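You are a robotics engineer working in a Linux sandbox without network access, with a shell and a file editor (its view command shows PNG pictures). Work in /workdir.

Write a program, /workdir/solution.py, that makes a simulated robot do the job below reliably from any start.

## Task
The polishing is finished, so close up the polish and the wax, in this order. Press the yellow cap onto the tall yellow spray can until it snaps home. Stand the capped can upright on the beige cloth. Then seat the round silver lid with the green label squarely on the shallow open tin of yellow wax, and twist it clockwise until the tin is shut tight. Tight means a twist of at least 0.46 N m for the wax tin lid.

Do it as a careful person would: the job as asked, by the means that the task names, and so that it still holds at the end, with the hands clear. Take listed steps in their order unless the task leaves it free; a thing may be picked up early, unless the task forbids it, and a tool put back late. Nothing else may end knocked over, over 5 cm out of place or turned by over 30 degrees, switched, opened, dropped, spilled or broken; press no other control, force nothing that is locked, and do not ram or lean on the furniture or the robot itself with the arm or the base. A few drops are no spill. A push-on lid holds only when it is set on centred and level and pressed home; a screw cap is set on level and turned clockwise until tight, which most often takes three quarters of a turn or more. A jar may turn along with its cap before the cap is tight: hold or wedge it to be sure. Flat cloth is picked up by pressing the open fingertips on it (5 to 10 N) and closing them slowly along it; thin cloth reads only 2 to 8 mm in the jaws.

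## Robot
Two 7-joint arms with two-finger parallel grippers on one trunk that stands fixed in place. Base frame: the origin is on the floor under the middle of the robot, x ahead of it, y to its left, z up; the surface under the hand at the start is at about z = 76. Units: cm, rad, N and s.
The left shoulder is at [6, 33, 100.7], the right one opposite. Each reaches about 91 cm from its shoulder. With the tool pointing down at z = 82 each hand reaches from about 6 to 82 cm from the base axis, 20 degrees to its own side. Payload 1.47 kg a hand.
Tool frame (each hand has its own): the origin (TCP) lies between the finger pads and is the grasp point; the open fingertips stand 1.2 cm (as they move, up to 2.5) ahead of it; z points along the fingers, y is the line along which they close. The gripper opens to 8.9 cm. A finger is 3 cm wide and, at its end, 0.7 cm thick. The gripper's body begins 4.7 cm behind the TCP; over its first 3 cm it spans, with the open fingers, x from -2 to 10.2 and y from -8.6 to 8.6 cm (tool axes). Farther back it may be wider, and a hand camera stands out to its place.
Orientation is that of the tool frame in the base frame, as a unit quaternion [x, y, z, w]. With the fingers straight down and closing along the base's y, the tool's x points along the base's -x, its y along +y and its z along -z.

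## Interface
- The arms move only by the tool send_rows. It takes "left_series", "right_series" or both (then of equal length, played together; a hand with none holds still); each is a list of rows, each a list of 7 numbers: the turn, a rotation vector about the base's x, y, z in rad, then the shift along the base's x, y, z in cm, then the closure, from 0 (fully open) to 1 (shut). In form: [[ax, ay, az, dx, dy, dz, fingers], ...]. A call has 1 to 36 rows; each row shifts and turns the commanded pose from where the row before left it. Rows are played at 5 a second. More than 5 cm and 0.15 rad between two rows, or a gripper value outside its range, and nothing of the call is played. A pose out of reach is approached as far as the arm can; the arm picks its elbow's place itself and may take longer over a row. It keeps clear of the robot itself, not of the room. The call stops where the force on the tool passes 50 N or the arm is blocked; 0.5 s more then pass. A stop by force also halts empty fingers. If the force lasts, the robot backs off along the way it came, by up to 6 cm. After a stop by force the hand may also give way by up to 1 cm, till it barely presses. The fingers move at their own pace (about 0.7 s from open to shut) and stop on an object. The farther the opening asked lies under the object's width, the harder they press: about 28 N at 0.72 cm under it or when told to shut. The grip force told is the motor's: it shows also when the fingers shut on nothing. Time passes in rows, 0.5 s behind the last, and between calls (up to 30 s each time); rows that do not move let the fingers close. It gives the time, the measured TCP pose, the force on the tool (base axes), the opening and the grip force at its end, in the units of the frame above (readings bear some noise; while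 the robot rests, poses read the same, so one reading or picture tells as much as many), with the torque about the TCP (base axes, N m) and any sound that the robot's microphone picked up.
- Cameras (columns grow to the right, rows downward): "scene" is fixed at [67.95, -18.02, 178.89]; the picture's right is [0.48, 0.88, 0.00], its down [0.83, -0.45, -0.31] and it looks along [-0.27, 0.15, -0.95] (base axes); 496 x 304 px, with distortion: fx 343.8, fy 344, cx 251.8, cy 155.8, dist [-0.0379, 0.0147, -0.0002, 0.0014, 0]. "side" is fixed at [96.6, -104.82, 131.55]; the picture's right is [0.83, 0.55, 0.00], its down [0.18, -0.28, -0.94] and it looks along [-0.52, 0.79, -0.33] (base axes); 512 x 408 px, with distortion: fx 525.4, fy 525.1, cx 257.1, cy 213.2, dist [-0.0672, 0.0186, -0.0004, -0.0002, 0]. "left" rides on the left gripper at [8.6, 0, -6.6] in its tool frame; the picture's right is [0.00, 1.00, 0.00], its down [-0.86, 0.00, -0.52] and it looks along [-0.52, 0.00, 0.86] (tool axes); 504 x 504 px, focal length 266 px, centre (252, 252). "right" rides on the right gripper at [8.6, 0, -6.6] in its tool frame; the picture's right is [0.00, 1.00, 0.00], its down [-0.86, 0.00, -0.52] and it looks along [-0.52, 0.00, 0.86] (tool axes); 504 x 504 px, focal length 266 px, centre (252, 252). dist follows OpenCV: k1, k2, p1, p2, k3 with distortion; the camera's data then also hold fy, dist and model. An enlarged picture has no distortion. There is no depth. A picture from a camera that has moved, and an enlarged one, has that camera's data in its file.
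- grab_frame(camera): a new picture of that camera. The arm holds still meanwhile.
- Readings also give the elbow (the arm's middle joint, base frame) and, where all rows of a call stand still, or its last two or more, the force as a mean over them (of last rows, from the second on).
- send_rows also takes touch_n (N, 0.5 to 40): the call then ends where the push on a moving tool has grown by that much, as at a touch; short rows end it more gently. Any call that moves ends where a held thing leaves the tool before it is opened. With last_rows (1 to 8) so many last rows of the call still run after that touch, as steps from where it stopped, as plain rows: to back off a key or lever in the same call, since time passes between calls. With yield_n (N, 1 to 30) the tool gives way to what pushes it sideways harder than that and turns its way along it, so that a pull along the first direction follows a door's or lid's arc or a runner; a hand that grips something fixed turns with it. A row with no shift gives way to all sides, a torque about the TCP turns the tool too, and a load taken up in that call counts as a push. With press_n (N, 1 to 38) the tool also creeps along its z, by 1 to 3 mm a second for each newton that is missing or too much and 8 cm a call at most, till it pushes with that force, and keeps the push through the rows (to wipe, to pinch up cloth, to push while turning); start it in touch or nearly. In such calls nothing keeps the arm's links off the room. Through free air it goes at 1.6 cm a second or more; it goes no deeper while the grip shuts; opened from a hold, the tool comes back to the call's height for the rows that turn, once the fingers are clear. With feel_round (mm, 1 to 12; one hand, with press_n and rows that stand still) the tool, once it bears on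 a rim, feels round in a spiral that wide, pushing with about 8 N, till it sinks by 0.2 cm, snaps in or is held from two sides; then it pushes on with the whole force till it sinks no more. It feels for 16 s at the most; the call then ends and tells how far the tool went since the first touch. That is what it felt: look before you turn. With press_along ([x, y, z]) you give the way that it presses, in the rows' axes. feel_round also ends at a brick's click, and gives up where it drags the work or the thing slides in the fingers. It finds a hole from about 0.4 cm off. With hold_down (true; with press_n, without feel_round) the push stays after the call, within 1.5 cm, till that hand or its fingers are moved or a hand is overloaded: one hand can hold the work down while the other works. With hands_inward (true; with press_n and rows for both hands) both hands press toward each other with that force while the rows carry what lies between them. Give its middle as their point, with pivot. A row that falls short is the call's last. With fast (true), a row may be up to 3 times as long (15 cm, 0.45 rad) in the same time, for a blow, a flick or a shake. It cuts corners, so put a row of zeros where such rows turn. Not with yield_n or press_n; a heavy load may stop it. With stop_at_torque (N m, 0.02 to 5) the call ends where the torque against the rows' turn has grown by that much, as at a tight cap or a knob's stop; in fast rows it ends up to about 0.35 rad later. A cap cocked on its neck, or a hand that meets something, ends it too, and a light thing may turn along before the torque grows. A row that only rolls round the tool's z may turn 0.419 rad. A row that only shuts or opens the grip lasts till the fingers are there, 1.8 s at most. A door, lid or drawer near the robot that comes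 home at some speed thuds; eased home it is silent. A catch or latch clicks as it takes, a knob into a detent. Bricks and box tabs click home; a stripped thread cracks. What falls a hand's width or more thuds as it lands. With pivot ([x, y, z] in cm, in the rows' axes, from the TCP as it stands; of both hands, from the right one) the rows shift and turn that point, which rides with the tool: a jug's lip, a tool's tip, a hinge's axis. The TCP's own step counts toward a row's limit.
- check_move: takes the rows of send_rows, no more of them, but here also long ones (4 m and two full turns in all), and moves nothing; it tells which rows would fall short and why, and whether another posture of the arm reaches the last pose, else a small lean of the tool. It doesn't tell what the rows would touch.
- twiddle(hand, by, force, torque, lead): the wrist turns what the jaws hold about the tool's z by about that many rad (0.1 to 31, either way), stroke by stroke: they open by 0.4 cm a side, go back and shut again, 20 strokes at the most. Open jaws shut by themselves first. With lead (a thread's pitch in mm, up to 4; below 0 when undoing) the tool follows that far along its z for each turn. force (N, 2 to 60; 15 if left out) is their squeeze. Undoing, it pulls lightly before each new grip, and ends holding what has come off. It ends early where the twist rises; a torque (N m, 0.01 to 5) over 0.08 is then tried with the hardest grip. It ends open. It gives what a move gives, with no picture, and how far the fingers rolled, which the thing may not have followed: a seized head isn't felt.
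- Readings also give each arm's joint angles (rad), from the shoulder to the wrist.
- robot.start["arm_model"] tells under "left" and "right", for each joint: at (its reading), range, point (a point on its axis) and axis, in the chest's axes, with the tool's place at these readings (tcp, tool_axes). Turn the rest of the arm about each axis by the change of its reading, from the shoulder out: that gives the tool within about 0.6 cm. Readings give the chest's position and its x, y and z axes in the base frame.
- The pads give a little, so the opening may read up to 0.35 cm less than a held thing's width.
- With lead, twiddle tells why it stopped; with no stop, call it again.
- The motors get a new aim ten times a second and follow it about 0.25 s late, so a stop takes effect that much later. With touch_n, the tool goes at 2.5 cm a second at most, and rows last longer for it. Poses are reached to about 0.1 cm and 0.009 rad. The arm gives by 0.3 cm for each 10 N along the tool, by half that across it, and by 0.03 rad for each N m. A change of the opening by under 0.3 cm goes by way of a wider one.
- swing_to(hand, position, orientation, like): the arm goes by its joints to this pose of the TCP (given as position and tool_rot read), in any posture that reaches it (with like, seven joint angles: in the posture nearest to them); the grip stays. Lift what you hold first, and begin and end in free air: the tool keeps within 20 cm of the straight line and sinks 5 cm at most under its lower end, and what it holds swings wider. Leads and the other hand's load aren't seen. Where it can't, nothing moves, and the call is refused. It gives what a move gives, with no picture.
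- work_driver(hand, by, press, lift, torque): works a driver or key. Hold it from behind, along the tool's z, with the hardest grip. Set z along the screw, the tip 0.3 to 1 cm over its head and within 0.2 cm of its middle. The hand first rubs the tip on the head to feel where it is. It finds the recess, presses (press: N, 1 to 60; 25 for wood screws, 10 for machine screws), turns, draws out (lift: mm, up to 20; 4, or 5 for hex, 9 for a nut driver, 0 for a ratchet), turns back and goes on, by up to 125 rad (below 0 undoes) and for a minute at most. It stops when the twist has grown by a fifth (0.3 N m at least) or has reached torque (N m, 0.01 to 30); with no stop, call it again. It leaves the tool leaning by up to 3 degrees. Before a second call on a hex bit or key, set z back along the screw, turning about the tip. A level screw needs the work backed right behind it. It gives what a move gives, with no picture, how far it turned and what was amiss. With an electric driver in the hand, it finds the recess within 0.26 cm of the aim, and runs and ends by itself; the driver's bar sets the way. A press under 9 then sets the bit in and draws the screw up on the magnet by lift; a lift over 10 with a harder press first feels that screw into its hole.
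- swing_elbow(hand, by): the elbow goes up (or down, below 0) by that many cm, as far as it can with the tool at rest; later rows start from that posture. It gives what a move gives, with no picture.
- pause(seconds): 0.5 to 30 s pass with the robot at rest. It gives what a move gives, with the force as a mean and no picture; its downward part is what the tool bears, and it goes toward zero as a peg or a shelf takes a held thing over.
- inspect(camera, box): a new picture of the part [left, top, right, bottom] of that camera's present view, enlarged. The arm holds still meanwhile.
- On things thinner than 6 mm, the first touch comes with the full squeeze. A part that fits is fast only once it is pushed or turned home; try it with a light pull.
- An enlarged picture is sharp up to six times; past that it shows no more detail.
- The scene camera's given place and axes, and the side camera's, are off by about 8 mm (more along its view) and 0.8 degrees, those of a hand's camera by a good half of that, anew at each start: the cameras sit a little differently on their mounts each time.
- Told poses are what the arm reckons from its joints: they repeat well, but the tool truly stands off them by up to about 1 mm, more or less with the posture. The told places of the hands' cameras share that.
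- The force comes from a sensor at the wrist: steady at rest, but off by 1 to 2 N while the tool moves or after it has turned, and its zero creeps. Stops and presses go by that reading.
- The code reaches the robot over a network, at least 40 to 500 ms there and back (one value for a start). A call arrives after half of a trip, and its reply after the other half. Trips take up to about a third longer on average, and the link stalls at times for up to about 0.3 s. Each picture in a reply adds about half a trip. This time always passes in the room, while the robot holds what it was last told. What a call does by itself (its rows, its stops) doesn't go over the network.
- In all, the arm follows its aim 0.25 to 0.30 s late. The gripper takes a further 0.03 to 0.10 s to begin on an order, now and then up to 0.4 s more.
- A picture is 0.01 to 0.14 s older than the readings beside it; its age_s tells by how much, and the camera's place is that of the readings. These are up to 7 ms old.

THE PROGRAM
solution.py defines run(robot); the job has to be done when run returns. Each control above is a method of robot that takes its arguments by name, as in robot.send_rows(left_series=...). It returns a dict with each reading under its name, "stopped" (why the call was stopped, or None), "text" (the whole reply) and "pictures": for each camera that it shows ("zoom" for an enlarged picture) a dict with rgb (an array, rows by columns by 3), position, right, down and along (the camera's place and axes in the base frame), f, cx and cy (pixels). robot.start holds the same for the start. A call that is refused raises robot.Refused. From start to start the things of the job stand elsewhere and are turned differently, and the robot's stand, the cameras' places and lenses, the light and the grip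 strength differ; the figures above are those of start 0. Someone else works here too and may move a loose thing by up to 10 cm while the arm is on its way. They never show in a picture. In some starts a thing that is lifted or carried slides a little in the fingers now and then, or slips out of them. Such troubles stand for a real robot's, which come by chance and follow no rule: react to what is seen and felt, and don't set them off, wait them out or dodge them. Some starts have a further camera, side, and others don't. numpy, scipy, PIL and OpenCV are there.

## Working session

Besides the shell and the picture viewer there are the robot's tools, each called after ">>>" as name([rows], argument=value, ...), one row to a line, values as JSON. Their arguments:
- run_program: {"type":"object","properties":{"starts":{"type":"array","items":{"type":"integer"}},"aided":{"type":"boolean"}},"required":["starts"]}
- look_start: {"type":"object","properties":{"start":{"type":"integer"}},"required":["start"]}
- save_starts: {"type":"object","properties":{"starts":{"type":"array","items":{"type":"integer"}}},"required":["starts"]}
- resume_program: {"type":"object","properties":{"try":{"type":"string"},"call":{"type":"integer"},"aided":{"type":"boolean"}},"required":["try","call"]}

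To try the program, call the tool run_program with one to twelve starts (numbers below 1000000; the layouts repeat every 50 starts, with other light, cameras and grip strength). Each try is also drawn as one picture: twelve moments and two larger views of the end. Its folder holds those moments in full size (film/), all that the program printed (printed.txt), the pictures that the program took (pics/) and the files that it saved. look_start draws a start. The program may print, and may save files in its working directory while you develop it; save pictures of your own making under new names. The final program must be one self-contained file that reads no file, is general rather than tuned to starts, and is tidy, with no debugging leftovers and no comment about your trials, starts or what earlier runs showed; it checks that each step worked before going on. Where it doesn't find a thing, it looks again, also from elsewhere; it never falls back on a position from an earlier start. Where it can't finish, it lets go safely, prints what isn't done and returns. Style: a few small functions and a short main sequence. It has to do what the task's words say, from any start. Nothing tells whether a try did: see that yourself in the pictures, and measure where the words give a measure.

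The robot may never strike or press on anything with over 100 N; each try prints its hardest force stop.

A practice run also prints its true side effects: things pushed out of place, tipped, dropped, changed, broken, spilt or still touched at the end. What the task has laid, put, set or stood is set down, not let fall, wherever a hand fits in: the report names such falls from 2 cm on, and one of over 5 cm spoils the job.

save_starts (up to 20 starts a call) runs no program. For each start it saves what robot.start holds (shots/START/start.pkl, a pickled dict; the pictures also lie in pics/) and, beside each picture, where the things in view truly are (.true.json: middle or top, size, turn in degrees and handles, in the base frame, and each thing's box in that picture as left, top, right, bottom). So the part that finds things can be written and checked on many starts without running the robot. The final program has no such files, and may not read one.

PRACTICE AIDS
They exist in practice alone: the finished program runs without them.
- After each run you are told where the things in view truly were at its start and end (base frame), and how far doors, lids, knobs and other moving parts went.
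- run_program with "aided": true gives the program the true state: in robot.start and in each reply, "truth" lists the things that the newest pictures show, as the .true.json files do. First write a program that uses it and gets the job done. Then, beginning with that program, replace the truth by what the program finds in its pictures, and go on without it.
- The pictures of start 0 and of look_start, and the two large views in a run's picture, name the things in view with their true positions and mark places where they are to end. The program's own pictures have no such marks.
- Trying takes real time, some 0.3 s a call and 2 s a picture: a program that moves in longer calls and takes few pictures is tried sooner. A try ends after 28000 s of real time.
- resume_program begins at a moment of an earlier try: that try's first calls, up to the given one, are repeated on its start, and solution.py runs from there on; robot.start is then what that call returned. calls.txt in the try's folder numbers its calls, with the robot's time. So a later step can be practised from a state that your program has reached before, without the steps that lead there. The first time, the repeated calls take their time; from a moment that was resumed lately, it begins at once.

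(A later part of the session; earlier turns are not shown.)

```bash
cd /workdir && cat src/e_steps.py src/z_dev.py; cat tools/build.sh tools/l.sh tools/r.sh tools/off.py tools/show.py; ls runs
```

```text
# ---------------------------------------------------------------- the steps

CAP_SEAT = BENCH + 16.4   # height of the cap's rim when it is home
LID_SEAT = BENCH + 1.75   # height of the lid's rim where its thread begins
TIGHT = 0.6               # N m; the 0.46 asked for, and what the wrists may be off by
STROKE = 0.7              # rad


def survey(bench):
    """Look the bench over, and calibrate the right camera on the tin."""
    for hand in bench.hands:
        hand.arrived(bench.robot.swing_to(hand=hand.name, position=hand.home[:3].tolist(), like=POSTURES[hand.name],
                                          orientation=rotation(hand.home).as_quat().tolist()), hand.home)
    views = list(bench.tour(SURVEY[::-1]))
    for thing in (bench.tin, bench.lid, bench.cap, bench.open_can):
        score, guess = best(pair for view in views for pair in sightings(view, thing))
        if score > SEEN:
            thing.centre = guess.centre
    bench.find(bench.tin)
    bench.find(bench.lid)
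    bench.stand.height = bench.lid.top - bench.lid.height - BENCH
    bench.stand.centre = np.r_[bench.lid.centre[:2], BENCH + bench.stand.height / 2]
    bench.chart(views)


def cap_the_can(bench):
    hand, can, cap = bench.right, bench.open_can, bench.cap
    bench.make_ready(can)
    bench.make_ready(cap)
    bench.pick(hand, cap)
    yaw = bench.carry_over(hand, can, lambda: -0.8, can.top + 2)
    bench.capped_can.centre = np.r_[can.centre[:2], BENCH + bench.capped_can.height / 2]
    bench.touch_down(hand, can.centre, CAP_SEAT, 4)
    hand.jaws(0)
    hand.travel(pose_at(can.centre, cap.top + 4, yaw))
    hand.jaws(1)
    for force in (20, 28):
        if not bench.capped and hand.lower(CAP_SEAT + cap.height + 1.5, 3):
            hand.send([hand.aim] * 12, press_n=force)
            hand.to_height(TRAVEL_Z + 0.5, 0.5)
    hand.jaws(0)
    if not bench.capped:
        raise Setback("the cap did not snap home")


def find_cloth(bench):
    cloth, hand = bench.cloth, bench.right
    last = [] if cloth.centre is None else [cloth.centre]
    for view in bench.tour([*last, *FURTHER_SURVEY[::-1], *SURVEY]):
        score, guess = best(pair for pair in sightings(view, cloth) if apart(pair[1].centre, hand.shoulder) < 75)
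        if score > 0.8:
            cloth.centre = guess.centre
            return
    raise Setback("the cloth is nowhere to be seen")


def stand_can_on_cloth(bench):
    hand, can, cloth = bench.right, bench.capped_can, bench.cloth
    if not bench.capped:
        cap_the_can(bench)
    find_cloth(bench)
    bench.make_ready(can)
    bench.pick(hand, can)
    bench.carry_over(hand, cloth, lambda: -0.8, CLUTTER_Z)
    bench.touch_down(hand, cloth.centre, BENCH + 0.3, 8)
    hand.jaws(0)
    bench.find(can)
    if not can.upright or apart(can.centre, cloth.centre) > 3:
        raise Setback("the can does not stand on the cloth")


def is_seated(bench):
    lid = bench.lid
    return lid.axis[2] > np.cos(0.04) and abs(lid.centre[2] - lid.height / 2 - LID_SEAT + 0.1) < 0.33


def seat_the_lid(bench):
    """Set the lid on the tin and run it down its thread as far as the fingers have room."""
    hand, lid, tin = bench.right, bench.lid, bench.tin

    def room_to_turn(yaw):
        turns = np.arange(0, 2.45, 0.1)
        gaps = [clearance([pose_at(tin.centre, LID_SEAT + 0.6, yaw - turn)], OPEN, bench.obstacles(lid, tin))
                for turn in turns]
        return 0.1 * np.cumprod(np.array(gaps) > 0.0).sum() - 0.1

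    bench.find(tin)
    bench.make_ready(lid)
    bench.pick(hand, lid)
    yaw = bench.carry_over(hand, tin, lambda: max(np.arange(-0.3, -3.4, -0.2), key=room_to_turn), tin.top + 7)
    bench.touch_down(hand, tin.centre, LID_SEAT, 3)
    hand.send([hand.aim] * 6, press_n=7)
    hand.move(hand.aim - [0, 0, 0, room_to_turn(yaw), 0, 0], turn=0.1, press_n=7)
    hand.jaws(0)
    bench.find(lid)
    if not is_seated(bench):
        raise Setback("the lid does not sit squarely on the tin")


def fingertip_pose(hand, centre, angle, z, radius=3.7):
    """The shut fingers, leaning outward, with their tip on the lid's top on this hand's side."""
    place = centre[:2] + hand.side * radius * np.array([-np.sin(angle), np.cos(angle)])
    return pose_at(place, z, hand.side * 1.5 * np.pi + angle, -LEAN, (1.4, 0, 2.5))


def move_fingertips(bench, path, **options):
    """Move both hands through (angle, z, radius) round the lid; gives the twist that they feel about it."""
    centre = bench.lid.centre
    poses = {hand: [fingertip_pose(hand, centre, *point) for point in path] for hand in bench.hands}
    reply = bench.robot.send_rows(**bench.right.series(poses[bench.right]), **bench.left.series(poses[bench.left]),
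                                  **options)
    for hand in bench.hands:
        hand.arrived(reply, poses[hand][-1])
    if reply["stopped"] or "out of reach" in reply["text"]:
        raise Setback("the hands were held up at the lid")
    return sum(np.cross(hand.pose[:3] - centre, hand.force)[2] / 100 + hand.torque[2] for hand in bench.hands)


def twist_once(bench, start):
    """Press on the lid, which pins the tin to the bench, and turn it clockwise; gives the twist reached."""
    z, press = bench.lid.top + 0.5, dict(press_n=28, press_along=[0, 0, -1])
    move_fingertips(bench, np.linspace((start, z + 5), (start, z), 6))
    zero = move_fingertips(bench, [(start, z)] * 3)
    move_fingertips(bench, [(start, z)] * 10, **press)
    for angle in np.linspace(start, start - STROKE, 8)[1:]:
        twist = move_fingertips(bench, [(angle + 0.05, z)] + [(angle, z)] * 3, **press)
        if twist - zero > TIGHT + 0.05:
            break
    zero = move_fingertips(bench, [*np.linspace((angle, z), (angle, z + 1.5), 5), *[(angle, z + 1.5)] * 3])
    move_fingertips(bench, np.linspace((angle, z + 2, 3.7), (start, z + 6, 6), 8))
    return twist - zero


def tighten_the_lid(bench):
    lid = bench.lid

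    def room(start):
        poses = [fingertip_pose(hand, lid.centre, start - turn, lid.top)
                 for hand in bench.hands for turn in np.linspace(0, STROKE, 5)]
        return min(clearance(poses, 0, bench.obstacles(lid, bench.tin)), 1.0) - 0.2 * abs(start - STROKE / 2)

    start = max(np.linspace(-0.05, 0.75, 9), key=room)
    for hand in bench.hands:
        hand.jaws(1)
        hand.travel(fingertip_pose(hand, lid.centre, start, TRAVEL_Z - 2, 9))
    move_fingertips(bench, np.linspace((start, TRAVEL_Z - 2, 6), (start, lid.top + 6.5, 6), 8))
    for _ in range(9):
        before = lid.centre
        if not bench.spot(bench.right.look(), lid) or apart(before, lid.centre) > 1.5:
            raise Setback("the tin is not where it was")
        lid.centre[2] = before[2]
        if twist_once(bench, start) > TIGHT:
            move_fingertips(bench, np.linspace((start, lid.top + 7, 6), (start, TRAVEL_Z - 2, 7), 8))
            return
    raise Setback("the lid does not get tight")


def let_go(bench):
    """Put down what is held, and take the hands up and clear."""
    for hand in bench.hands * 2:
        with suppress(Setback, bench.robot.Refused):
            if hand.held:
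                bench.put_down(hand)
    for hand in bench.hands:
        with suppress(Setback, bench.robot.Refused):
            if hand.held:
                hand.lower(BENCH, 5)
        with suppress(Setback, bench.robot.Refused):
            if hand.width > 0.5:
                hand.jaws(0)
            hand.rise()
    for hand in bench.hands:
        with suppress(Setback, bench.robot.Refused):
            hand.travel(hand.home)
            hand.jaws(0)


def attempt(step, bench):
    """Do a step, beginning it anew after each setback; tells whether it got done."""
    for _ in range(6):
        try:
            step(bench)
            return True
        except (Setback, bench.robot.Refused) as setback:
            print(f"Setback: {setback}")
            let_go(bench)
    return False


def run(robot):
    bench = Bench(robot)
    steps = [survey, cap_the_can, stand_can_on_cloth, seat_the_lid, tighten_the_lid]
    while steps and attempt(steps[0], bench):
        steps.pop(0)
    let_go(bench)
    print("Not done: " + ", ".join(step.__name__.replace("_", " ") for step in steps) if steps else "Done.")


# ======================= development harness
import pickle, traceback, functools
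np.set_printoptions(suppress=True, precision=2, linewidth=200)
NAMES = {'spray can': 'furniture polish can', 'capped can': 'furniture polish can', 'yellow cap': 'lid', 'wax tin': 'wax tin', 'tin lid': 'wax tin lid', 'cloth': 'polishing cloth'}
TRUTH, DATA = {}, []
class Spy:
    def __init__(s, robot): s.r, s.start, s.Refused, s.t = robot, robot.start, robot.Refused, 0
    def __getattr__(s, name):
        def call(**kw):
            rep = getattr(s.r, name)(**kw)
            TRUTH.update({o['name']: o for o in rep.get('truth') or []})
            if name in ('send_rows', 'swing_to', 'pause', 'swing_elbow'):
                extra = [l[:170].split('; the commanded')[0] for l in rep['text'].split('\n') if not l.startswith(('left_', 'right_', 'chest', 'time_s', 'left joints', 'right joints', 'stops so far'))]
                for n in ('right', 'left'):
                    if n + '_series' in kw or kw.get('hand') == n:
                        a = (Rotation.from_quat(rep[n + '_tool_rot']) * DOWN.inv()).as_euler('ZYX')
                        print('  ', n[0], rep['time_s'], np.r_[rep[n + '_position'], a], 'f', np.array(rep[n + '_contact_force']), 't', np.array(rep[n + '_wrist_torque']), 'w', rep[n + '_gripper_width'], rep[n + '_grasp_force'],
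                              *[f'{k}={v}' for k, v in kw.items() if k.endswith(('_n', 'round'))], 'q', np.array(rep[n + '_joint angles']), *extra)
            return rep
        return call
def describe(t):
    if t is None or t.centre is None: return 'none'
    o = TRUTH.get(NAMES.get(t.name)); s = f"{t.name} {t.centre} tilt {np.degrees(np.arccos(np.clip(t.axis[2], -1, 1))):.1f}"
    if t.axis[2] < 0.99: s += f' {t.axis}'
    return s + (f" ERR {t.centre - o['centre']} true tilt {o.get('tilt')}" if o else '')
def traced(owner, name, show):
    f = owner[name] if isinstance(owner, dict) else getattr(owner, name)
    @functools.wraps(f)
    def g(*a, **k):
        r = f(*a, **k); print('#', name, show(r, *a)); return r
    if isinstance(owner, dict): owner[name] = g
    else: setattr(owner, name, g)
LAST = [0]
_best = best
def best(rated):
    r = _best(rated); LAST[0] = round(float(r[0]), 2); return r
_rate = rate
def rate(*a, **k):
    r = _rate(*a, **k); LAST[1:] = [round(float(r[0]), 2)]; return r
_view_of = Hand.view_of
def view_of(self, picture):
    v = _view_of(self, picture)
    DATA.append(dict(tag=traceback.extract_stack()[-3].name, hand=self.name, pic=dict(picture, position=v.origin), pose=self.pose.copy(), width=self.width, mount=self.mount, truth=dict(TRUTH), held=self.held and (self.held.name, self.held.centre, self.held.axis)))
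    return v
Hand.view_of = view_of
traced(Bench, 'examine', lambda r, b, t, g, *a: f'p{len(DATA) - 1} {r} {LAST} {describe(t if r else g)}')
traced(Bench, 'spot', lambda r, b, v, t: f'p{len(DATA) - 1} {r} {LAST} {describe(t)}')
traced(Bench, 'free_spot', lambda r, *a: r)
traced(Hand, 'check_grasp', lambda r, h, v: f'p{len(DATA) - 1} {LAST} {h.grasp.ravel()} {describe(h.held)}')
traced(globals(), 'move_fingertips', lambda r, *a: f"{r:.2f} " + (f"tin {TRUTH['wax tin']['yaw']} lid {TRUTH['wax tin lid']['yaw']}" if TRUTH else ''))
traced(globals(), 'twist_once', lambda r, *a: f'{r:.2f}')
traced(globals(), 'find_cloth', lambda r, b: f'p{len(DATA) - 1} {LAST} {describe(b.cloth)}')
traced(globals(), 'survey', lambda r, b: f'{describe(b.cap)}; {describe(b.open_can)} mount {b.right.mount}')
_run = run
def run(robot):
    try: (globals().get('experiment') or _run)(Spy(robot))
    except Exception: print('# CRASH', traceback.format_exc())
    pickle.dump(DATA, open('data.pkl', 'wb'))
    print(' ' * 3000)
#!/bin/bash
# build.sh final | dev [extra files]
cd /workdir; m=$1; shift
if [ $m = final ]; then cat src/[a-e]_*.py > solution.py; else cat src/[a-e]_*.py src/z_dev.py "$@" > solution.py; fi
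python3 -c "import solution" && wc -l solution.py
#!/bin/bash
# l.sh run [width]: numbered, without motion lines that carry no remark
grep -n '' runs/$1/printed.txt | sed -e 's/ q \[[^]]*\]//' -e 's/  */ /g' -e 's/\[ /[/g' -e 's/(.* hand): the force on the tool changed by as much as was asked/touch/' | grep -v ':\s*$' | grep -E -v '^[0-9]+: [lr] .* w [0-9.]+ [0-9.-]+( [a-z_]+=[0-9.]+)*$' | cut -c1-${2:-170}
#!/bin/bash
# r.sh run from to [width]
grep -n '' runs/$1/printed.txt | sed -n "$2,$3p" | sed -e 's/ q \[[^]]*\]//' -e 's/  */ /g' -e 's/\[ /[/g' -e 's/(.* hand): the force on the tool changed by as much as was asked/touch/' | cut -c1-${4:-170}
import sys,time; sys.path.insert(0,'tools')
from data import *
from montage import montage
exec(''.join(open(f).read() for f in sorted(glob.glob('src/[a-e]_*.py'))))
class Fake:
    Refused=KeyError
    start=pickle.load(open('shots/0/start.pkl','rb'))
def mk(d,mount=None,fingers=True):
    v=View(d['pic'],d['mount'].copy() if mount is None else mount)
    if fingers:
        for s in (-1,1): v.hide(rotation(d['pose']).apply(finger_points(d['width'],s))+d['pose'][:3])
    return v
def draw(d,v,t=None,size=440,crop=True):
    im=cv2.resize(d['pic']['rgb'][...,::-1].copy(),None,fx=3,fy=3,interpolation=cv2.INTER_CUBIC)
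    im=(255*(im/255.)**0.8).astype(np.uint8)
    hid=cv2.resize(np.isnan(v.layers['yellow']).astype(np.uint8),None,fx=3,fy=3,interpolation=0)>0; im[hid,0]=120
    if t is not None:
        P,_=outline(v,t); uv=v.project(P); _,px,_,_=match_edges(v,t,0.2)
        lo=np.maximum((uv.min(0)*3-60).astype(int),0); hi=(uv.max(0)*3+60).astype(int)
        if not crop: lo=np.array([0,0]); hi=np.array(im.shape[1::-1])
        r=max(1,int((hi-lo).max()/size*1.6))
        for p in uv: cv2.circle(im,tuple(int(round(3*x+1)) for x in p),r,(0,0,255),-1)
        for p in px: cv2.circle(im,tuple(int(round(3*x+1)) for x in p),r,(255,255,0),-1)
        im=im[lo[1]:hi[1],lo[0]:hi[0]]
    k=size/max(im.shape); return cv2.resize(im,None,fx=k,fy=k,interpolation=cv2.INTER_AREA)
import sys,pickle,cv2
sys.path.insert(0,'tools')
from montage import montage
run,out,scale,cols=sys.argv[1],sys.argv[2],float(sys.argv[3]),int(sys.argv[4])
D=pickle.load(open(f'runs/{run}/data.pkl','rb'))
idx=[int(i) for i in sys.argv[5:]] or range(len(D))
montage([cv2.resize(D[i]['pic']['rgb'][...,::-1].copy(),(504,504)) for i in idx],cols,out,scale,[f"{i} {D[i]['tag']}" for i in idx])
002_start0
003_start0
004_start9
005_start9
006_start9
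007_start9
008_start1
008_start4
009_start1
010_start0
010_start10
010_start11
010_start2
010_start3
010_start5
010_start6
010_start7
010_start8
010_start9
011_start0
011_start9
012_start1
012_start2
012_start4
012_start7
```

```bash
cd /workdir && bash tools/l.sh 012_start1 190 | head -70
```

```text
15:# examine p9 True [0.93, 0.94] wax tin [31.17 8.64 77.1 ] tilt 0.0 ERR [0.07 -0.06 0. ] true tilt 0
22:# examine p14 True [0.55, 0.62] tin lid [40.04 7.92 83.57] tilt 0.0 ERR [0.04 -0.08 0.07] true tilt 0
23:# survey yellow cap [35.72 -19.61 78.6 ] tilt 0.0 ERR [-0.28 0.39 0. ] true tilt 0; spray can [45.86 43.72 85.75] tilt 0.0 ERR [-0.44 0.02 0.05] true tilt 0 mount [-0.6 0.45 -0.28 -0. 0.0
31:# examine p19 True [0.39, 0.48] spray can [46.37 43.58 85.75] tilt 0.0 ERR [0.07 -0.12 0.05] true tilt 0
35:# spot p20 True [0.39, 0.44] spray can [46.35 43.65 85.75] tilt 0.0 ERR [0.05 -0.05 0.05] true tilt 0
39:# free_spot [35. 22.]
42:# check_grasp p21 [0.58, 0.44] [0.07 -0. 5.64 0. -0. -1. ] spray can [35.01 22.02 87.59] tilt 0.4 ERR [0.01 -0.08 0.09] true tilt 1
44: l 110.2 [35.12 22.16 91.49 0.8 -0.01 -0. ] f [0. 0. -2.6] t [0. -0.02 0. ] w 5.68 26.6 touch_n=5 stopped in row 9 touch
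54:# examine p26 True [0.35, 0.35] spray can [35.15 22.28 85.75] tilt 0.0 ERR [-0.05 -0.02 0.05] true tilt 0
61:# examine p31 True [0.64, 0.77] yellow cap [35.97 -19.95 78.6 ] tilt 0.0 ERR [-0.03 0.05 0. ] true tilt 0
65:# spot p32 True [0.64, 0.87] yellow cap [35.96 -20.09 78.6 ] tilt 0.0 ERR [-0.04 -0.09 0. ] true tilt 0
71:# check_grasp p33 [0.46, 0.87] [-0.02 -0. 0.14 -0. -0. -1. ] yellow cap [32.02 1.12 83.05] tilt 0.1 ERR [0.02 -0.08 0.05] true tilt 0
73:# check_grasp p34 [0.46, 0.87] [-0.39 0. 0.4 -0. -0. -1. ] yellow cap [35.54 22.08 99.84] tilt 0.2 ERR [0.34 -0.32 -0.16] true tilt 0
74:# spot p34 False [0.17, 0.0] spray can [35.15 22.28 85.75] tilt 0.0 ERR [-0.05 -0.02 0.05] true tilt 0
76:# check_grasp p35 [0.7, 0.0] [-0.1 0. 0.23 -0. 0. -1. ] yellow cap [35.26 22.49 101.89] tilt 0.1 ERR [-0.14 -0.11 -0.01] true tilt 0
77:# spot p35 True [0.7, 0.43] spray can [35.14 22.26 85.75] tilt 0.0 ERR [-0.06 -0.04 0.05] true tilt 0
80:# check_grasp p36 [0.53, 0.43] [-0.25 0. 0.25 -0. 0. -1. ] yellow cap [35.07 22.1 100.12] tilt 0.1 ERR [0.17 -0.3 -0.08] true tilt 0
81:# spot p36 True [0.21, 0.2] spray can [35.16 22.21 85.75] tilt 0.0 ERR [-0.04 -0.09 0.05] true tilt 0
83: r 203.4 [35.04 22.43 95.31 -0.81 -0. -0. ] f [0.6 -0.5 1.2] t [-0.03 -0.02 0. ] w 5.68 26.6 touch_n=4 stopped in row 20 touch
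87: r 210.0 [35.09 22.19 100.19 -0.8 0. 0. ] f [-0.3 -0.1 0.5] t [0.02 -0.03 0. ] w 0.0 20.8 touch_n=3 stopped in row 7 touch
88: r 213.2 [35.26 22.33 100.08 -0.79 0.01 0.01] f [-2.1 -2.1 20.1] t [-0.06 0.02 0. ] w 0.0 21.0 press_n=20 heard: snap
93:# find_cloth p37 [1.0, 0.28] cloth [58.5 -28.5 76.3] tilt 0.0 ERR [1.9 -1.5 -0.5] true tilt None
101:# examine p42 True [0.39, 0.42] capped can [35.08 22.34 86.8 ] tilt 0.0 ERR [-0.02 -0.06 1.1 ] true tilt 0
105:# spot p43 True [0.39, 0.3] capped can [35.1 22.23 86.8 ] tilt 0.0 ERR [-0. -0.17 1.1 ] true tilt 0
111:# check_grasp p44 [0.49, 0.3] [0.1 -0. 8.1 -0. -0. -1. ] capped can [30.62 3.18 89.36] tilt 0.2 ERR [-0.08 -0.02 -0.44] true tilt 0
114:# check_grasp p45 [0.4, 0.3] [0.14 -0. 8.06 -0. 0. -1. ] capped can [40.9 -17.01 88.59] tilt 0.3 ERR [-0.1 -0.01 -0.41] true tilt 0
116:# check_grasp p46 [0.39, 0.3] [-0.31 -0. 8.9 -0. 0. -1. ] capped can [58.78 -28.87 92.7 ] tilt 0.3 ERR [0.18 -0.37 -1.3 ] true tilt 0
117:# spot p46 True [1.0, 0.24] cloth [58.5 -28.5 76.3] tilt 0.0 ERR [1.9 -1.5 -0.5] true tilt None
120:Setback: nothing was felt under the capped can
121:# free_spot [43. -29.]
124:# check_grasp p47 [0.45, 0.24] [0.15 -0. 8.08 -0. 0. -1. ] capped can [42.6 -28.71 89.29] tilt 0.3 ERR [-0.1 -0.01 -0.41] true tilt 0
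126: r 298.2 [43.1 -29.11 93.39 -0.8 -0. -0. ] f [0.1 -0.4 -2.3] t [-0.01 0.01 -0.01] w 5.71 26.1 touch_n=5 stopped in row 15 touch
136:# find_cloth p48 [1.0, 0.31] cloth [57.5 -28. 76.3] tilt 0.0 ERR [1. -1. -0.3] true tilt None
143:# examine p53 True [0.33, 0.35] capped can [43. -29.12 86.8 ] tilt 0.0 ERR [-0.1 -0.02 1.1 ] true tilt 0
147:# spot p54 True [0.33, 0.52] capped can [43.01 -29.18 86.8 ] tilt 0.0 ERR [-0.09 -0.08 1.1 ] true tilt 0
153:# check_grasp p55 [0.38, 0.52] [-0.52 0. 7.42 0.01 -0. -1. ] capped can [57.78 -28.31 92.68] tilt 0.3 ERR [0.28 -0.41 0.18] true tilt 0
154:# spot p55 True [1.0, 0.24] cloth [57.5 -28. 76.3] tilt 0.0 ERR [1. -1. -0.3] true tilt None
156: r 357.2 [57.2 -27.65 93.56 -0.8 0.01 -0. ] f [-0.7 -0.1 -1.1] t [0. -0.09 -0.01] w 5.71 26.2 touch_n=8 stopped in row 25 touch
165:# examine p60 True [0.22, 0.3] capped can [57.03 -27.38 86.8 ] tilt 0.0 ERR [-0.07 0.02 0.9 ] true tilt 1
172:# examine p65 True [0.77, 0.84] wax tin [31.08 8.69 77.1 ] tilt 0.0 ERR [-0.02 -0.01 0. ] true tilt 0
179:# examine p70 True [0.52, 0.56] tin lid [40. 7.96 83.54] tilt 0.0 ERR [0. -0.04 0.04] true tilt 0
183:# spot p71 True [0.52, 0.65] tin lid [40.06 7.84 83.53] tilt 0.0 ERR [0.06 -0.16 0.03] true tilt 0
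189:# check_grasp p72 [0.88, 0.65] [-0.1 0. 0.22 0.01 -0. -1. ] tin lid [31.05 8.75 86.01] tilt 0.3 ERR [-0.15 -0.05 0.01] true tilt 0
190:# spot p72 True [0.88, 0.33] wax tin [31.07 8.96 77.1 ] tilt 0.0 ERR [-0.03 0.26 0. ] true tilt 0
192: r 444.1 [31.17 9.12 85.94 -2.5 0.01 0. ] f [0.4 -0.1 -1.3] t [0.08 0.04 -0.02] w 8.32 26.6 touch_n=3 stopped in row 3 touch
193:Setback: the tin lid met something too high up
194:# free_spot [34. 22.]
196:# check_grasp p73 [0.35, 0.33] [0.73 0. -0.36 0.01 0. -1. ] tin lid [33.34 22.96 80.21] tilt 0.3 ERR [0.24 -0.24 -1.79] true tilt 32
198: r 452.1 [34.34 21.87 79.76 -0.8 0.01 0. ] f [-0.3 0.9 1.2] t [-0.09 0.01 -0.01] w 8.24 23.2 touch_n=5 stopped in row 2 touch
199:# free_spot [34. 22.]
202:# check_grasp p74 [0.38, 0.33] [0.75 0. -0.38 0.01 0. -1. ] tin lid [33.78 22.85 79.83] tilt 0.8 ERR [0.28 -0.25 -1.77] true tilt 33
204: r 458.0 [34.16 22.17 79.48 -0.8 -0. 0. ] f [-1.3 -0.7 3.8] t [-0.11 -0.06 -0.04] w 8.24 24.0 touch_n=5 stopped in row 3 touch
205: r 459.3 [34.14 22.2 79.47 -0.8 -0. 0. ] f [-1.1 0.5 1.7] t [-0.08 -0.04 -0.03] w 8.24 23.2 touch_n=5 stopped in row 3 touch
217:# examine p79 True [0.94, 0.95] wax tin [31.13 8.63 77.1 ] tilt 0.0 ERR [0.03 -0.07 0. ] true tilt 0
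230:# examine p88 False [0.06, 0.06] tin lid [34.07 22.95 77.94] tilt 0.0 ERR [-0.33 0.45 -1.96] true tilt 58
242:# examine p93 False [0.05, 0.08] tin lid [34.34 21.84 79.47] tilt 0.0 ERR [-0.06 -0.66 -0.43] true tilt 58
252:# examine p99 False [0.06, 0.05] tin lid [34.4 22.84 80.15] tilt 0.0 ERR [-0. 0.34 0.25] true tilt 58
260:Setback: the tin lid is nowhere to be seen
274:# examine p108 True [0.85, 0.9] wax tin [31.11 8.6 77.1 ] tilt 0.0 ERR [0.01 -0.1 0. ] true tilt 0
288:# examine p117 False [0.05, 0.06] tin lid [34.08 22.58 74.96] tilt 0.0 ERR [-0.32 0.08 -4.94] true tilt 58
298:# examine p122 False [0.04, 0.06] tin lid [34.3 22.04 79.73] tilt 0.0 ERR [-0.1 -0.46 -0.17] true tilt 58
309:# examine p128 False [0.02, 0.03] tin lid [35.77 21.82 76.9 ] tilt 0.0 ERR [1.37 -0.68 -3. ] true tilt 58
318:Setback: the tin lid is nowhere to be seen
330:# examine p137 True [0.96, 0.98] wax tin [31.15 8.63 77.1 ] tilt 0.0 ERR [0.05 -0.07 0. ] true tilt 0
344:# examine p146 False [0.04, 0.04] tin lid [34.09 23.01 78.45] tilt 0.0 ERR [-0.31 0.51 -1.45] true tilt 58
353:# examine p151 False [0.06, 0.06] tin lid [34.32 21.87 79.42] tilt 0.0 ERR [-0.08 -0.63 -0.48] true tilt 58
365:# examine p157 False [0.04, 0.05] tin lid [34.51 22.81 79.97] tilt 0.0 ERR [0.11 0.31 0.07] true tilt 58
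372:Setback: the tin lid is nowhere to be seen
383:# examine p166 True [0.97, 0.98] wax tin [31.15 8.65 77.1 ] tilt 0.0 ERR [0.05 -0.05 0. ] true tilt 0
398:# examine p175 False [0.05, 0.06] tin lid [34.1 23.05 78.65] tilt 0.0 ERR [-0.3 0.55 -1.25] true tilt 58
```

```bash
cd /workdir && bash tools/l.sh 012_start2 200 | head -60
```

```text
14:# examine p9 True [0.97, 0.98] wax tin [45.87 -8.38 77.1 ] tilt 0.0 ERR [0.07 0.02 0. ] true tilt 0
21:# examine p14 True [0.58, 0.6] tin lid [40.03 8.02 83.52] tilt 0.0 ERR [0.03 0.02 0.02] true tilt 0
22:# survey yellow cap [35.37 -20.02 78.6 ] tilt 0.0 ERR [-0.63 -0.02 0. ] true tilt 0; spray can [29.71 29.08 85.75] tilt 0.0 ERR [-0.79 0.48 0.05] true tilt 0 mount [-0.03 0.34 0.93 -0. -0. -0. ]
29:# examine p19 True [0.51, 0.51] spray can [30.6 28.57 85.75] tilt 0.0 ERR [0.1 -0.03 0.05] true tilt 0
33:# spot p20 True [0.51, 0.45] spray can [30.52 28.54 85.75] tilt 0.0 ERR [0.02 -0.06 0.05] true tilt 0
37:# free_spot [33. 23.]
40:# check_grasp p21 [0.57, 0.45] [0.05 -0. 7.13 0. 0. -1. ] spray can [32.96 23.01 86.08] tilt 0.3 ERR [-0.04 -0.09 0.18] true tilt 0
42: l 98.3 [33.11 23.11 93.09 0.79 0. 0. ] f [-0.1 0.1 -3. ] t [-0.02 -0.02 0. ] w 5.68 21.0 touch_n=5 stopped in row 5 touch
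52:# examine p26 True [0.36, 0.34] spray can [33. 23.24 85.75] tilt 0.0 ERR [-0. 0.04 0.05] true tilt 0
59:# examine p31 True [0.76, 0.82] yellow cap [36.02 -19.99 78.6 ] tilt 0.0 ERR [0.02 0.01 0. ] true tilt 0
63:# spot p32 True [0.76, 0.76] yellow cap [35.99 -20.1 78.6 ] tilt 0.0 ERR [-0.01 -0.1 0. ] true tilt 0
69:# check_grasp p33 [0.6, 0.76] [0.46 -0. -0.03 0. -0. -1. ] yellow cap [31.38 1.75 83.23] tilt 0.1 ERR [-0.22 0.25 0.13] true tilt 0
71: r 169.4 [32.16 12.9 96.13 -0.8 0. 0. ] f [-0.3 0.2 -0.1] t [-0.02 -0.03 0.01] w 5.6 19.5 right hand out of reach, approached as far as the arm can: row 11 (row 11: joint 1 at its end (1 is at the 
72:Setback: the right arm fell short
73:# free_spot [31. 14.]
75: r 171.9 [32.24 12.88 91.79 -0.81 -0. -0. ] f [0.3 -0.1 0.2] t [0. 0.04 0.01] w 5.6 19.2 right hand out of reach, approached as far as the arm can: row 2 (row 2: joint 1 at its end (1 is at the sho
76:# free_spot [31. 14.]
77: r 173.0 [32.2 12.95 91.92 -0.86 0.01 0.01] f [-0.2 0.1 0. ] t [-0.01 -0.03 -0.01] w 5.6 19.3 right hand out of reach, approached as far as the arm can: row 2 (row 2: joint 1 at its end (1 is at th
78: r 176.5 [32.43 12.87 88.17 -0.87 0.01 0.01] f [0.1 0.1 -0.1] t [-0.01 0.01 0. ] w 5.6 19.8 touch_n=5 right hand out of reach, approached as far as the arm can: row 14 (row 14: joint 1 at its end (
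79: r 177.8 [32.43 12.87 88.17 -0.87 0.01 0.01] f [0.4 -0.1 0.2] t [0.02 0.06 0. ] w 8.88 0.1 heard: thud
92:# examine p38 True [0.31, 0.35] spray can [32.99 23.27 85.75] tilt 0.0 ERR [-0.01 0.07 0.05] true tilt 0
100:# examine p43 True [0.36, 0.39] yellow cap [30.09 16.69 78.85] tilt 90.0 [0.52 -0.85 0. ] ERR [0.19 -0.31 -0.05] true tilt 90
103: r 233.5 [31.06 16.94 89.36 2.14 -0.37 -0.05] f [0.4 -2. 5.8] t [0.21 -0.01 -0.05] w 7.88 0.2 stopped in row 7 (right hand): the force on the tool passed its limit at 50 N (the readings are from a
104:Setback: the right arm was stopped: stopped in row 7 (right hand): the force on the tool passed its limit at 50 N (the readings are from after the stop); the commanded pose is now the measured one
120:# examine p48 True [0.32, 0.38] spray can [32.95 23.26 85.75] tilt 0.0 ERR [-0.05 0.06 0.05] true tilt 0
127:# examine p53 True [0.38, 0.4] yellow cap [29.48 16.33 78.85] tilt 90.0 [0.53 -0.85 0. ] ERR [0.18 -0.27 -0.05] true tilt 90
130: r 299.0 [31.49 16.82 89.38 2.12 -0.38 -0.08] f [0.3 -1.5 7.2] t [0.17 -0.07 0.01] w 7.96 0.0 stopped in row 7 (right hand): the force on the tool passed its limit at 53 N (the readings are from a
131:Setback: the right arm was stopped: stopped in row 7 (right hand): the force on the tool passed its limit at 53 N (the readings are from after the stop); the commanded pose is now the measured one
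146:# examine p58 True [0.33, 0.38] spray can [32.86 23.27 85.75] tilt 0.0 ERR [-0.04 0.07 0.05] true tilt 0
154:# examine p63 True [0.37, 0.39] yellow cap [29.48 16.31 78.85] tilt 90.0 [0.53 -0.85 0. ] ERR [0.18 -0.29 -0.05] true tilt 90
157: r 364.3 [30.88 16.8 89.04 2.13 -0.37 -0.07] f [-0.3 -2.1 5.6] t [0.23 -0.09 -0.06] w 7.84 0.1 stopped in row 7 (right hand): the force on the tool passed its limit at 50 N (the readings are from 
158:Setback: the right arm was stopped: stopped in row 7 (right hand): the force on the tool passed its limit at 50 N (the readings are from after the stop); the commanded pose is now the measured one
173:# examine p68 True [0.33, 0.38] spray can [32.81 23.27 85.75] tilt 0.0 ERR [0.01 -0.03 0.05] true tilt 0
180:# examine p73 True [0.38, 0.41] yellow cap [29.47 16.32 78.85] tilt 90.0 [0.53 -0.85 0. ] ERR [0.17 -0.28 -0.05] true tilt 90
183: r 430.5 [31.56 16.77 89.41 2.13 -0.37 -0.08] f [-0.2 -2.9 10.9] t [0.29 -0.1 -0.09] w 7.96 0.1 stopped in row 7 (right hand): the force on the tool passed its limit at 54 N (the readings are from
184:Setback: the right arm was stopped: stopped in row 7 (right hand): the force on the tool passed its limit at 54 N (the readings are from after the stop); the commanded pose is now the measured one
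198:# examine p78 True [0.31, 0.37] spray can [32.74 23.27 85.75] tilt 0.0 ERR [-0.06 -0.03 0.05] true tilt 0
205:# examine p83 True [0.37, 0.38] yellow cap [29.47 16.32 78.85] tilt 90.0 [0.52 -0.85 0. ] ERR [0.17 -0.28 -0.05] true tilt 90
208: r 494.4 [31.43 16.78 89.38 2.13 -0.38 -0.09] f [-0.9 -1.8 7.3] t [0.21 -0.2 -0.07] w 7.96 0.1 stopped in row 7 (right hand): the force on the tool passed its limit at 54 N (the readings are from 
209:Setback: the right arm was stopped: stopped in row 7 (right hand): the force on the tool passed its limit at 54 N (the readings are from after the stop); the commanded pose is now the measured one
222:Not done: cap the can, stand can on cloth, seat the lid, tighten the lid
```

```bash
cd /workdir && sed -n '63,80p' runs/012_start2/printed.txt | cut -c1-420; echo; sed -n '100,103p' runs/012_start2/printed.txt | cut -c1-300
```

```text
# spot p32 True [0.76, 0.76] yellow cap [ 35.99 -20.1   78.6 ] tilt 0.0 ERR [-0.01 -0.1   0.  ] true tilt 0
   r 153.9 [ 35.98 -20.17  83.42  -0.8    0.     0.  ] f [ 0.6 -0.4 -0.3] t [0.05 0.09 0.  ] w 8.88 0.0 q [ 1.91 -1.62 -1.31  2.6  -1.37  1.74 -0.96]
   r 157.8 [ 36.05 -20.13  78.76  -0.8    0.     0.  ] f [-0.2  0.2  0. ] t [-0.04 -0.02  0.01] w 8.88 0.1 touch_n=4 q [ 1.88 -1.63 -1.47  2.62 -1.51  1.68 -0.98]
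   r 159.7 [ 36.04 -20.12  78.77  -0.8    0.     0.  ] f [0.  0.1 0. ] t [-0.01  0.    0.  ] w 5.68 20.6 q [ 1.88 -1.63 -1.47  2.62 -1.51  1.68 -0.98]
   r 160.8 [ 36.01 -20.11  80.54  -0.8    0.     0.  ] f [ 0.2 -0.1 -0.3] t [0.02 0.03 0.  ] w 5.68 21.0 q [ 1.89 -1.63 -1.41  2.62 -1.46  1.71 -0.97]
   r 165.1 [31.7   1.42 83.2  -0.8  -0.    0.  ] f [-0.2  0.1 -0.1] t [-0.02 -0.03 -0.01] w 5.68 20.2 q [ 2.7  -1.51 -1.4   2.25 -1.41  1.67 -0.52]
# check_grasp p33 [0.6, 0.76] [ 0.46 -0.   -0.03  0.   -0.   -1.  ] yellow cap [31.38  1.75 83.23] tilt 0.1 ERR [-0.22  0.25  0.13] true tilt 0
   r 166.6 [31.66  1.38 83.87 -0.8   0.    0.  ] f [ 0.  -0.2 -0.3] t [ 0.02  0.   -0.01] w 5.68 20.5 q [ 2.7  -1.5  -1.38  2.25 -1.4   1.67 -0.52]
   r 169.4 [32.16 12.9  96.13 -0.8   0.    0.  ] f [-0.3  0.2 -0.1] t [-0.02 -0.03  0.01] w 5.6 19.5 q [ 3.06 -0.83 -1.59  1.75 -0.84  1.43 -0.73] right hand out of reach, approached as far as the arm can: row 11 (row 11: joint 1 at its end (1 is at the shoulder); short by 2.1 cm and 0.0 rad)
Setback: the right arm fell short
# free_spot [31. 14.]
   r 170.8 [32.19 12.81 91.85 -0.8  -0.   -0.  ] f [ 0.   0.1 -0.2] t [-0.01  0.    0.  ] w 5.6 19.0 q [ 3.06 -0.95 -1.6   1.81 -0.96  1.41 -0.67]
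   r 171.9 [32.24 12.88 91.79 -0.81 -0.   -0.  ] f [ 0.3 -0.1  0.2] t [0.   0.04 0.01] w 5.6 19.2 q [ 3.06 -0.93 -1.61  1.81 -0.95  1.4  -0.67] right hand out of reach, approached as far as the arm can: row 2 (row 2: joint 1 at its end (1 is at the shoulder); short by 0.4 cm and 0.052 rad)
# free_spot [31. 14.]
   r 173.0 [32.2  12.95 91.92 -0.86  0.01  0.01] f [-0.2  0.1  0. ] t [-0.01 -0.03 -0.01] w 5.6 19.3 q [ 3.05 -0.9  -1.62  1.83 -0.93  1.36 -0.63] right hand out of reach, approached as far as the arm can: row 2 (row 2: joint 1 at its end (1 is at the shoulder); short by 0.5 cm and 0.035 rad)
   r 176.5 [32.43 12.87 88.17 -0.87  0.01  0.01] f [ 0.1  0.1 -0.1] t [-0.01  0.01  0.  ] w 5.6 19.8 touch_n=5 q [ 3.06 -1.03 -1.63  1.86 -1.06  1.37 -0.56] right hand out of reach, approached as far as the arm can: row 14 (row 14: joint 1 at its end (1 is at the shoulder); short by 0.4 cm and 0.0 rad)
   r 177.8 [32.43 12.87 88.17 -0.87  0.01  0.01] f [ 0.4 -0.1  0.2] t [0.02 0.06 0.  ] w 8.88 0.1 q [ 3.06 -1.03 -1.63  1.86 -1.06  1.37 -0.56] heard: thud
   r 179.9 [ 32.43  12.88 101.53  -0.87   0.01   0.01] f [-0.1 -0.1  0. ] t [ 0.02 -0.01  0.01] w 8.88 0.0 q [ 3.06 -0.72 -1.58  1.65 -0.73  1.49 -0.74]

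# examine p43 True [0.36, 0.39] yellow cap [30.09 16.69 78.85] tilt 90.0 [ 0.52 -0.85  0.  ] ERR [ 0.19 -0.31 -0.05] true tilt 90
   r 228.7 [ 23.33  16.72 102.44   1.89  -0.01  -0.  ] f [ 0.7 -0.9 -0.1] t [0.14 0.11 0.01] w 8.88 0.1 q [ 2.26  0.37 -1.22  1.67  0.35  1.35  2.24]
   r 230.4 [ 30.1   16.74 101.51   2.13  -0.34  -0.  ] f [ 0.4 -0.8  0.4] t [0.1  0.04 0.  ] w 8.88 0.1 q [ 2.    0.28 -1.12  1.78  0.62  1.18  1.7 ]
   r 233.5 [31.06 16.94 89.36  2.14 -0.37 -0.05] f [ 0.4 -2.   5.8] t [ 0.21 -0.01 -0.05] w 7.88 0.2 q [ 1.89  0.42 -0.97  1.98  0.88  0.9   1.45] stopped in row 7 (right hand): the force on the tool passed its limit at 50 N (the readings are from after the stop)
```

```bash
cd /workdir && bash tools/r.sh 012_start1 183 196; for s in 4 7; do echo; bash tools/l.sh 012_start$s 170 | grep -n -i -E 'setback|lid|tin|done' | head -24; done
```

```text
183:# spot p71 True [0.52, 0.65] tin lid [40.06 7.84 83.53] tilt 0.0 ERR [0.06 -0.16 0.03] true tilt 0
184: r 430.6 [40.13 7.89 86.32 -0.8 0.01 0. ] f [-0.2 0.1 0.2] t [-0.02 -0.02 0. ] w 8.84 0.1
185: r 433.2 [40.03 7.94 83.7 -0.8 0.01 0. ] f [0. -0.1 0.1] t [0.02 -0.01 -0.01] w 8.84 0.1 touch_n=4
186: r 434.9 [40.01 7.93 83.74 -0.8 0.01 0. ] f [0. 0.1 -0.1] t [0.02 -0.06 -0.01] w 8.32 26.6
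187: r 436.3 [40.08 7.95 86.2 -0.8 0.01 0. ] f [-0.2 0.1 -1.9] t [-0.02 -0.03 -0.02] w 8.32 26.6
188: r 440.9 [31.13 8.81 86.23 -2.5 0.01 0. ] f [-0.1 -0.4 -2.2] t [0.07 -0.02 -0.03] w 8.32 26.8
189:# check_grasp p72 [0.88, 0.65] [-0.1 0. 0.22 0.01 -0. -1. ] tin lid [31.05 8.75 86.01] tilt 0.3 ERR [-0.15 -0.05 0.01] true tilt 0
190:# spot p72 True [0.88, 0.33] wax tin [31.07 8.96 77.1 ] tilt 0.0 ERR [-0.03 0.26 0. ] true tilt 0
191: r 442.7 [31.19 9.09 86.16 -2.5 0.01 0. ] f [-0.2 -0.3 -2. ] t [0.05 -0.03 -0.02] w 8.32 27.2
192: r 444.1 [31.17 9.12 85.94 -2.5 0.01 0. ] f [0.4 -0.1 -1.3] t [0.08 0.04 -0.02] w 8.32 26.6 touch_n=3 stopped in row 3 touch
193:Setback: the tin lid met something too high up
194:# free_spot [34. 22.]
195: r 448.7 [33.85 22.43 79.85 -0.8 0. 0. ] f [-5.7 -3. 19.7] t [-0.59 0.02 -0.14] w 8.29 23.8
196:# check_grasp p73 [0.35, 0.33] [0.73 0. -0.36 0.01 0. -1. ] tin lid [33.34 22.96 80.21] tilt 0.3 ERR [0.24 -0.24 -1.79] true tilt 32

1:16:# examine p9 True [0.98, 0.99] wax tin [47.19 -25.49 77.1 ] tilt 0.0 ERR [0.09 -0.09 0. ] true tilt 0
2:23:# examine p14 True [0.63, 0.68] tin lid [50.09 12.95 83.47] tilt 0.0 ERR [0.09 -0.05 -0.03] true tilt 0
14:74:Setback: the right arm fell short
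37:169:# examine p68 True [0.94, 0.96] wax tin [47.17 -25.48 77.1 ] tilt 0.0 ERR [0.07 -0.08 0. ] true tilt 0
38:176:# examine p73 True [0.6, 0.65] tin lid [50.09 12.96 83.48] tilt 0.0 ERR [0.09 -0.04 -0.02] true tilt 0
39:180:# spot p74 True [0.6, 0.79] tin lid [50.08 12.94 83.52] tilt 0.0 ERR [0.08 -0.06 0.02] true tilt 0
40:186:# check_grasp p75 [0.54, 0.79] [1.27 0. -2.34 -0.15 -0. -0.99] tin lid [44.51 -3.47 82.6 ] tilt 8.8 [0.11 -0.11 0.99] ERR [0.01 0.13 -0.8 ] true tilt 12
42:188:Setback: the right arm was stopped: stopped in row 3 (right hand): the force on the tool passed its limit at 54 N (the readings are from after the stop); the commande
48:207:# examine p80 True [0.95, 0.95] wax tin [47.17 -25.47 77.1 ] tilt 0.0 ERR [0.07 -0.07 0. ] true tilt 0
49:214:# examine p85 True [0.25, 0.55] tin lid [45.26 -3.25 82.98] tilt 10.1 [0.17 -0.03 0.98] ERR [0.06 -0.05 -0.12] true tilt 10
50:218:# spot p86 True [0.25, 0.59] tin lid [45.28 -3.28 83.05] tilt 10.1 [0.17 -0.03 0.98] ERR [0.08 -0.08 -0.05] true tilt 10
51:224:# check_grasp p87 [0.36, 0.59] [-0.66 -0. -0.66 -0.14 0. -0.99] tin lid [47.46 -25.87 85.54] tilt 0.4 ERR [2.26 -0.77 -2.16] true tilt 4
52:225:# spot p87 True [0.27, 0.08] wax tin [48.45 -28.35 77.1 ] tilt 0.0 ERR [0.05 -0.05 0. ] true tilt 0
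53:228:# check_grasp p88 [0.34, 0.08] [-0.6 0. -0.6 -0.14 -0. -0.99] tin lid [48.31 -28.38 85.63] tilt 0.4 ERR [2.21 -0.78 -2.27] true tilt 5
54:229:# spot p88 True [0.26, 0.08] wax tin [48.41 -28.38 77.1 ] tilt 0.0 ERR [0.01 -0.08 0. ] true tilt 0
56:232:Setback: the tin lid met something too high up
62:250:# examine p93 True [0.95, 0.96] wax tin [48.46 -28.43 77.1 ] tilt 0.0 ERR [0.06 -0.13 0. ] true tilt 0
63:257:# examine p98 True [0.31, 0.68] tin lid [41.76 -17.52 83.04] tilt 9.3 [0.03 -0.16 0.99] ERR [0.06 -0.02 -0.06] true tilt 10
64:261:# spot p99 True [0.21, 0.07] tin lid [41.8 -17.57 82.99] tilt 9.3 [0.03 -0.16 0.99] ERR [0.1 -0.07 -0.11] true tilt 10
66:267:Setback: the right arm was stopped: stopped in row 3 (right hand): the force on the tool passed its limit at 56 N (the readings are from after the stop); the commande
72:286:# examine p104 True [0.9, 0.91] wax tin [48.43 -28.4 77.1 ] tilt 0.0 ERR [0.03 -0.1 0. ] true tilt 0
73:293:# examine p109 True [0.33, 0.59] tin lid [42.41 -17.61 83.01] tilt 9.9 [0.06 -0.16 0.99] ERR [0.11 -0.01 -0.09] true tilt 10
74:297:# spot p110 True [0.27, 0.08] tin lid [42.44 -17.65 82.99] tilt 9.9 [0.06 -0.16 0.99] ERR [0.14 -0.05 -0.11] true tilt 10
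76:303:Setback: the right arm was stopped: stopped in row 2 (right hand): the force on the tool passed its limit at 60 N (the readings are from after the stop); the commande

1:16:# examine p9 True [0.99, 0.99] wax tin [43.59 -10.07 77.1 ] tilt 0.0 ERR [-0.01 0.03 0. ] true tilt 0
2:23:# examine p14 True [0.61, 0.63] tin lid [49.99 8.02 83.52] tilt 0.0 ERR [-0.01 0.02 0.02] true tilt 0
9:45:Setback: the spray can met something too high up
27:112:Setback: the right arm fell short
48:203:# examine p75 True [0.95, 0.96] wax tin [43.59 -10.1 77.1 ] tilt 0.0 ERR [-0.01 0. 0. ] true tilt 0
49:210:# examine p80 True [0.6, 0.62] tin lid [49.99 8.01 83.51] tilt 0.0 ERR [-0.01 0.01 0.01] true tilt 0
50:214:# spot p81 True [0.6, 0.61] tin lid [50.06 8.01 83.56] tilt 0.0 ERR [0.06 0.01 0.06] true tilt 0
51:220:# check_grasp p82 [0.37, 0.61] [0.82 -0. 0.88 0. 0. -1. ] tin lid [42.57 -9.75 85.08] tilt 0.2 ERR [-0.13 0.05 0.38] true tilt 5
52:221:# spot p82 True [0.9, 0.01] wax tin [42.85 -16.92 77.1 ] tilt 0.0 ERR [-0.05 0.08 0. ] true tilt 0
54:224:Setback: the right arm was stopped: stopped in row 2 (right hand): the force on the tool passed its limit at 58 N (the readings are from after the stop); the commande
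56:228:# check_grasp p83 [0.32, 0.01] [2.01 0. -1.83 -0.24 0. -0.97] tin lid [43.49 -2.95 81.17] tilt 14.8 [0.11 -0.23 0.97] ERR [-0.01 -0.05 -1.33] true tilt 2
61:248:# examine p88 True [0.96, 0.97] wax tin [42.94 -17.48 77.1 ] tilt 0.0 ERR [0.04 0.02 0. ] true tilt 0
62:267:Setback: the tin lid is nowhere to be seen
63:278:# examine p105 True [0.97, 0.98] wax tin [42.94 -17.49 77.1 ] tilt 0.0 ERR [0.04 0.01 0. ] true tilt 0
64:297:Setback: the tin lid is nowhere to be seen
65:308:# examine p122 True [0.95, 0.95] wax tin [42.94 -17.47 77.1 ] tilt 0.0 ERR [0.04 0.03 0. ] true tilt 0
66:327:Setback: the tin lid is nowhere to be seen
67:341:# examine p139 True [0.98, 0.98] wax tin [42.95 -17.47 77.1 ] tilt 0.0 ERR [0.05 0.03 0. ] true tilt 0
69:350:Setback: the left arm fell short
70:362:# examine p149 True [0.93, 0.93] wax tin [42.94 -17.49 77.1 ] tilt 0.0 ERR [0.04 0.01 0. ] true tilt 0
72:372:Setback: the left arm fell short
73:382:Not done: seat the lid, tighten the lid
```

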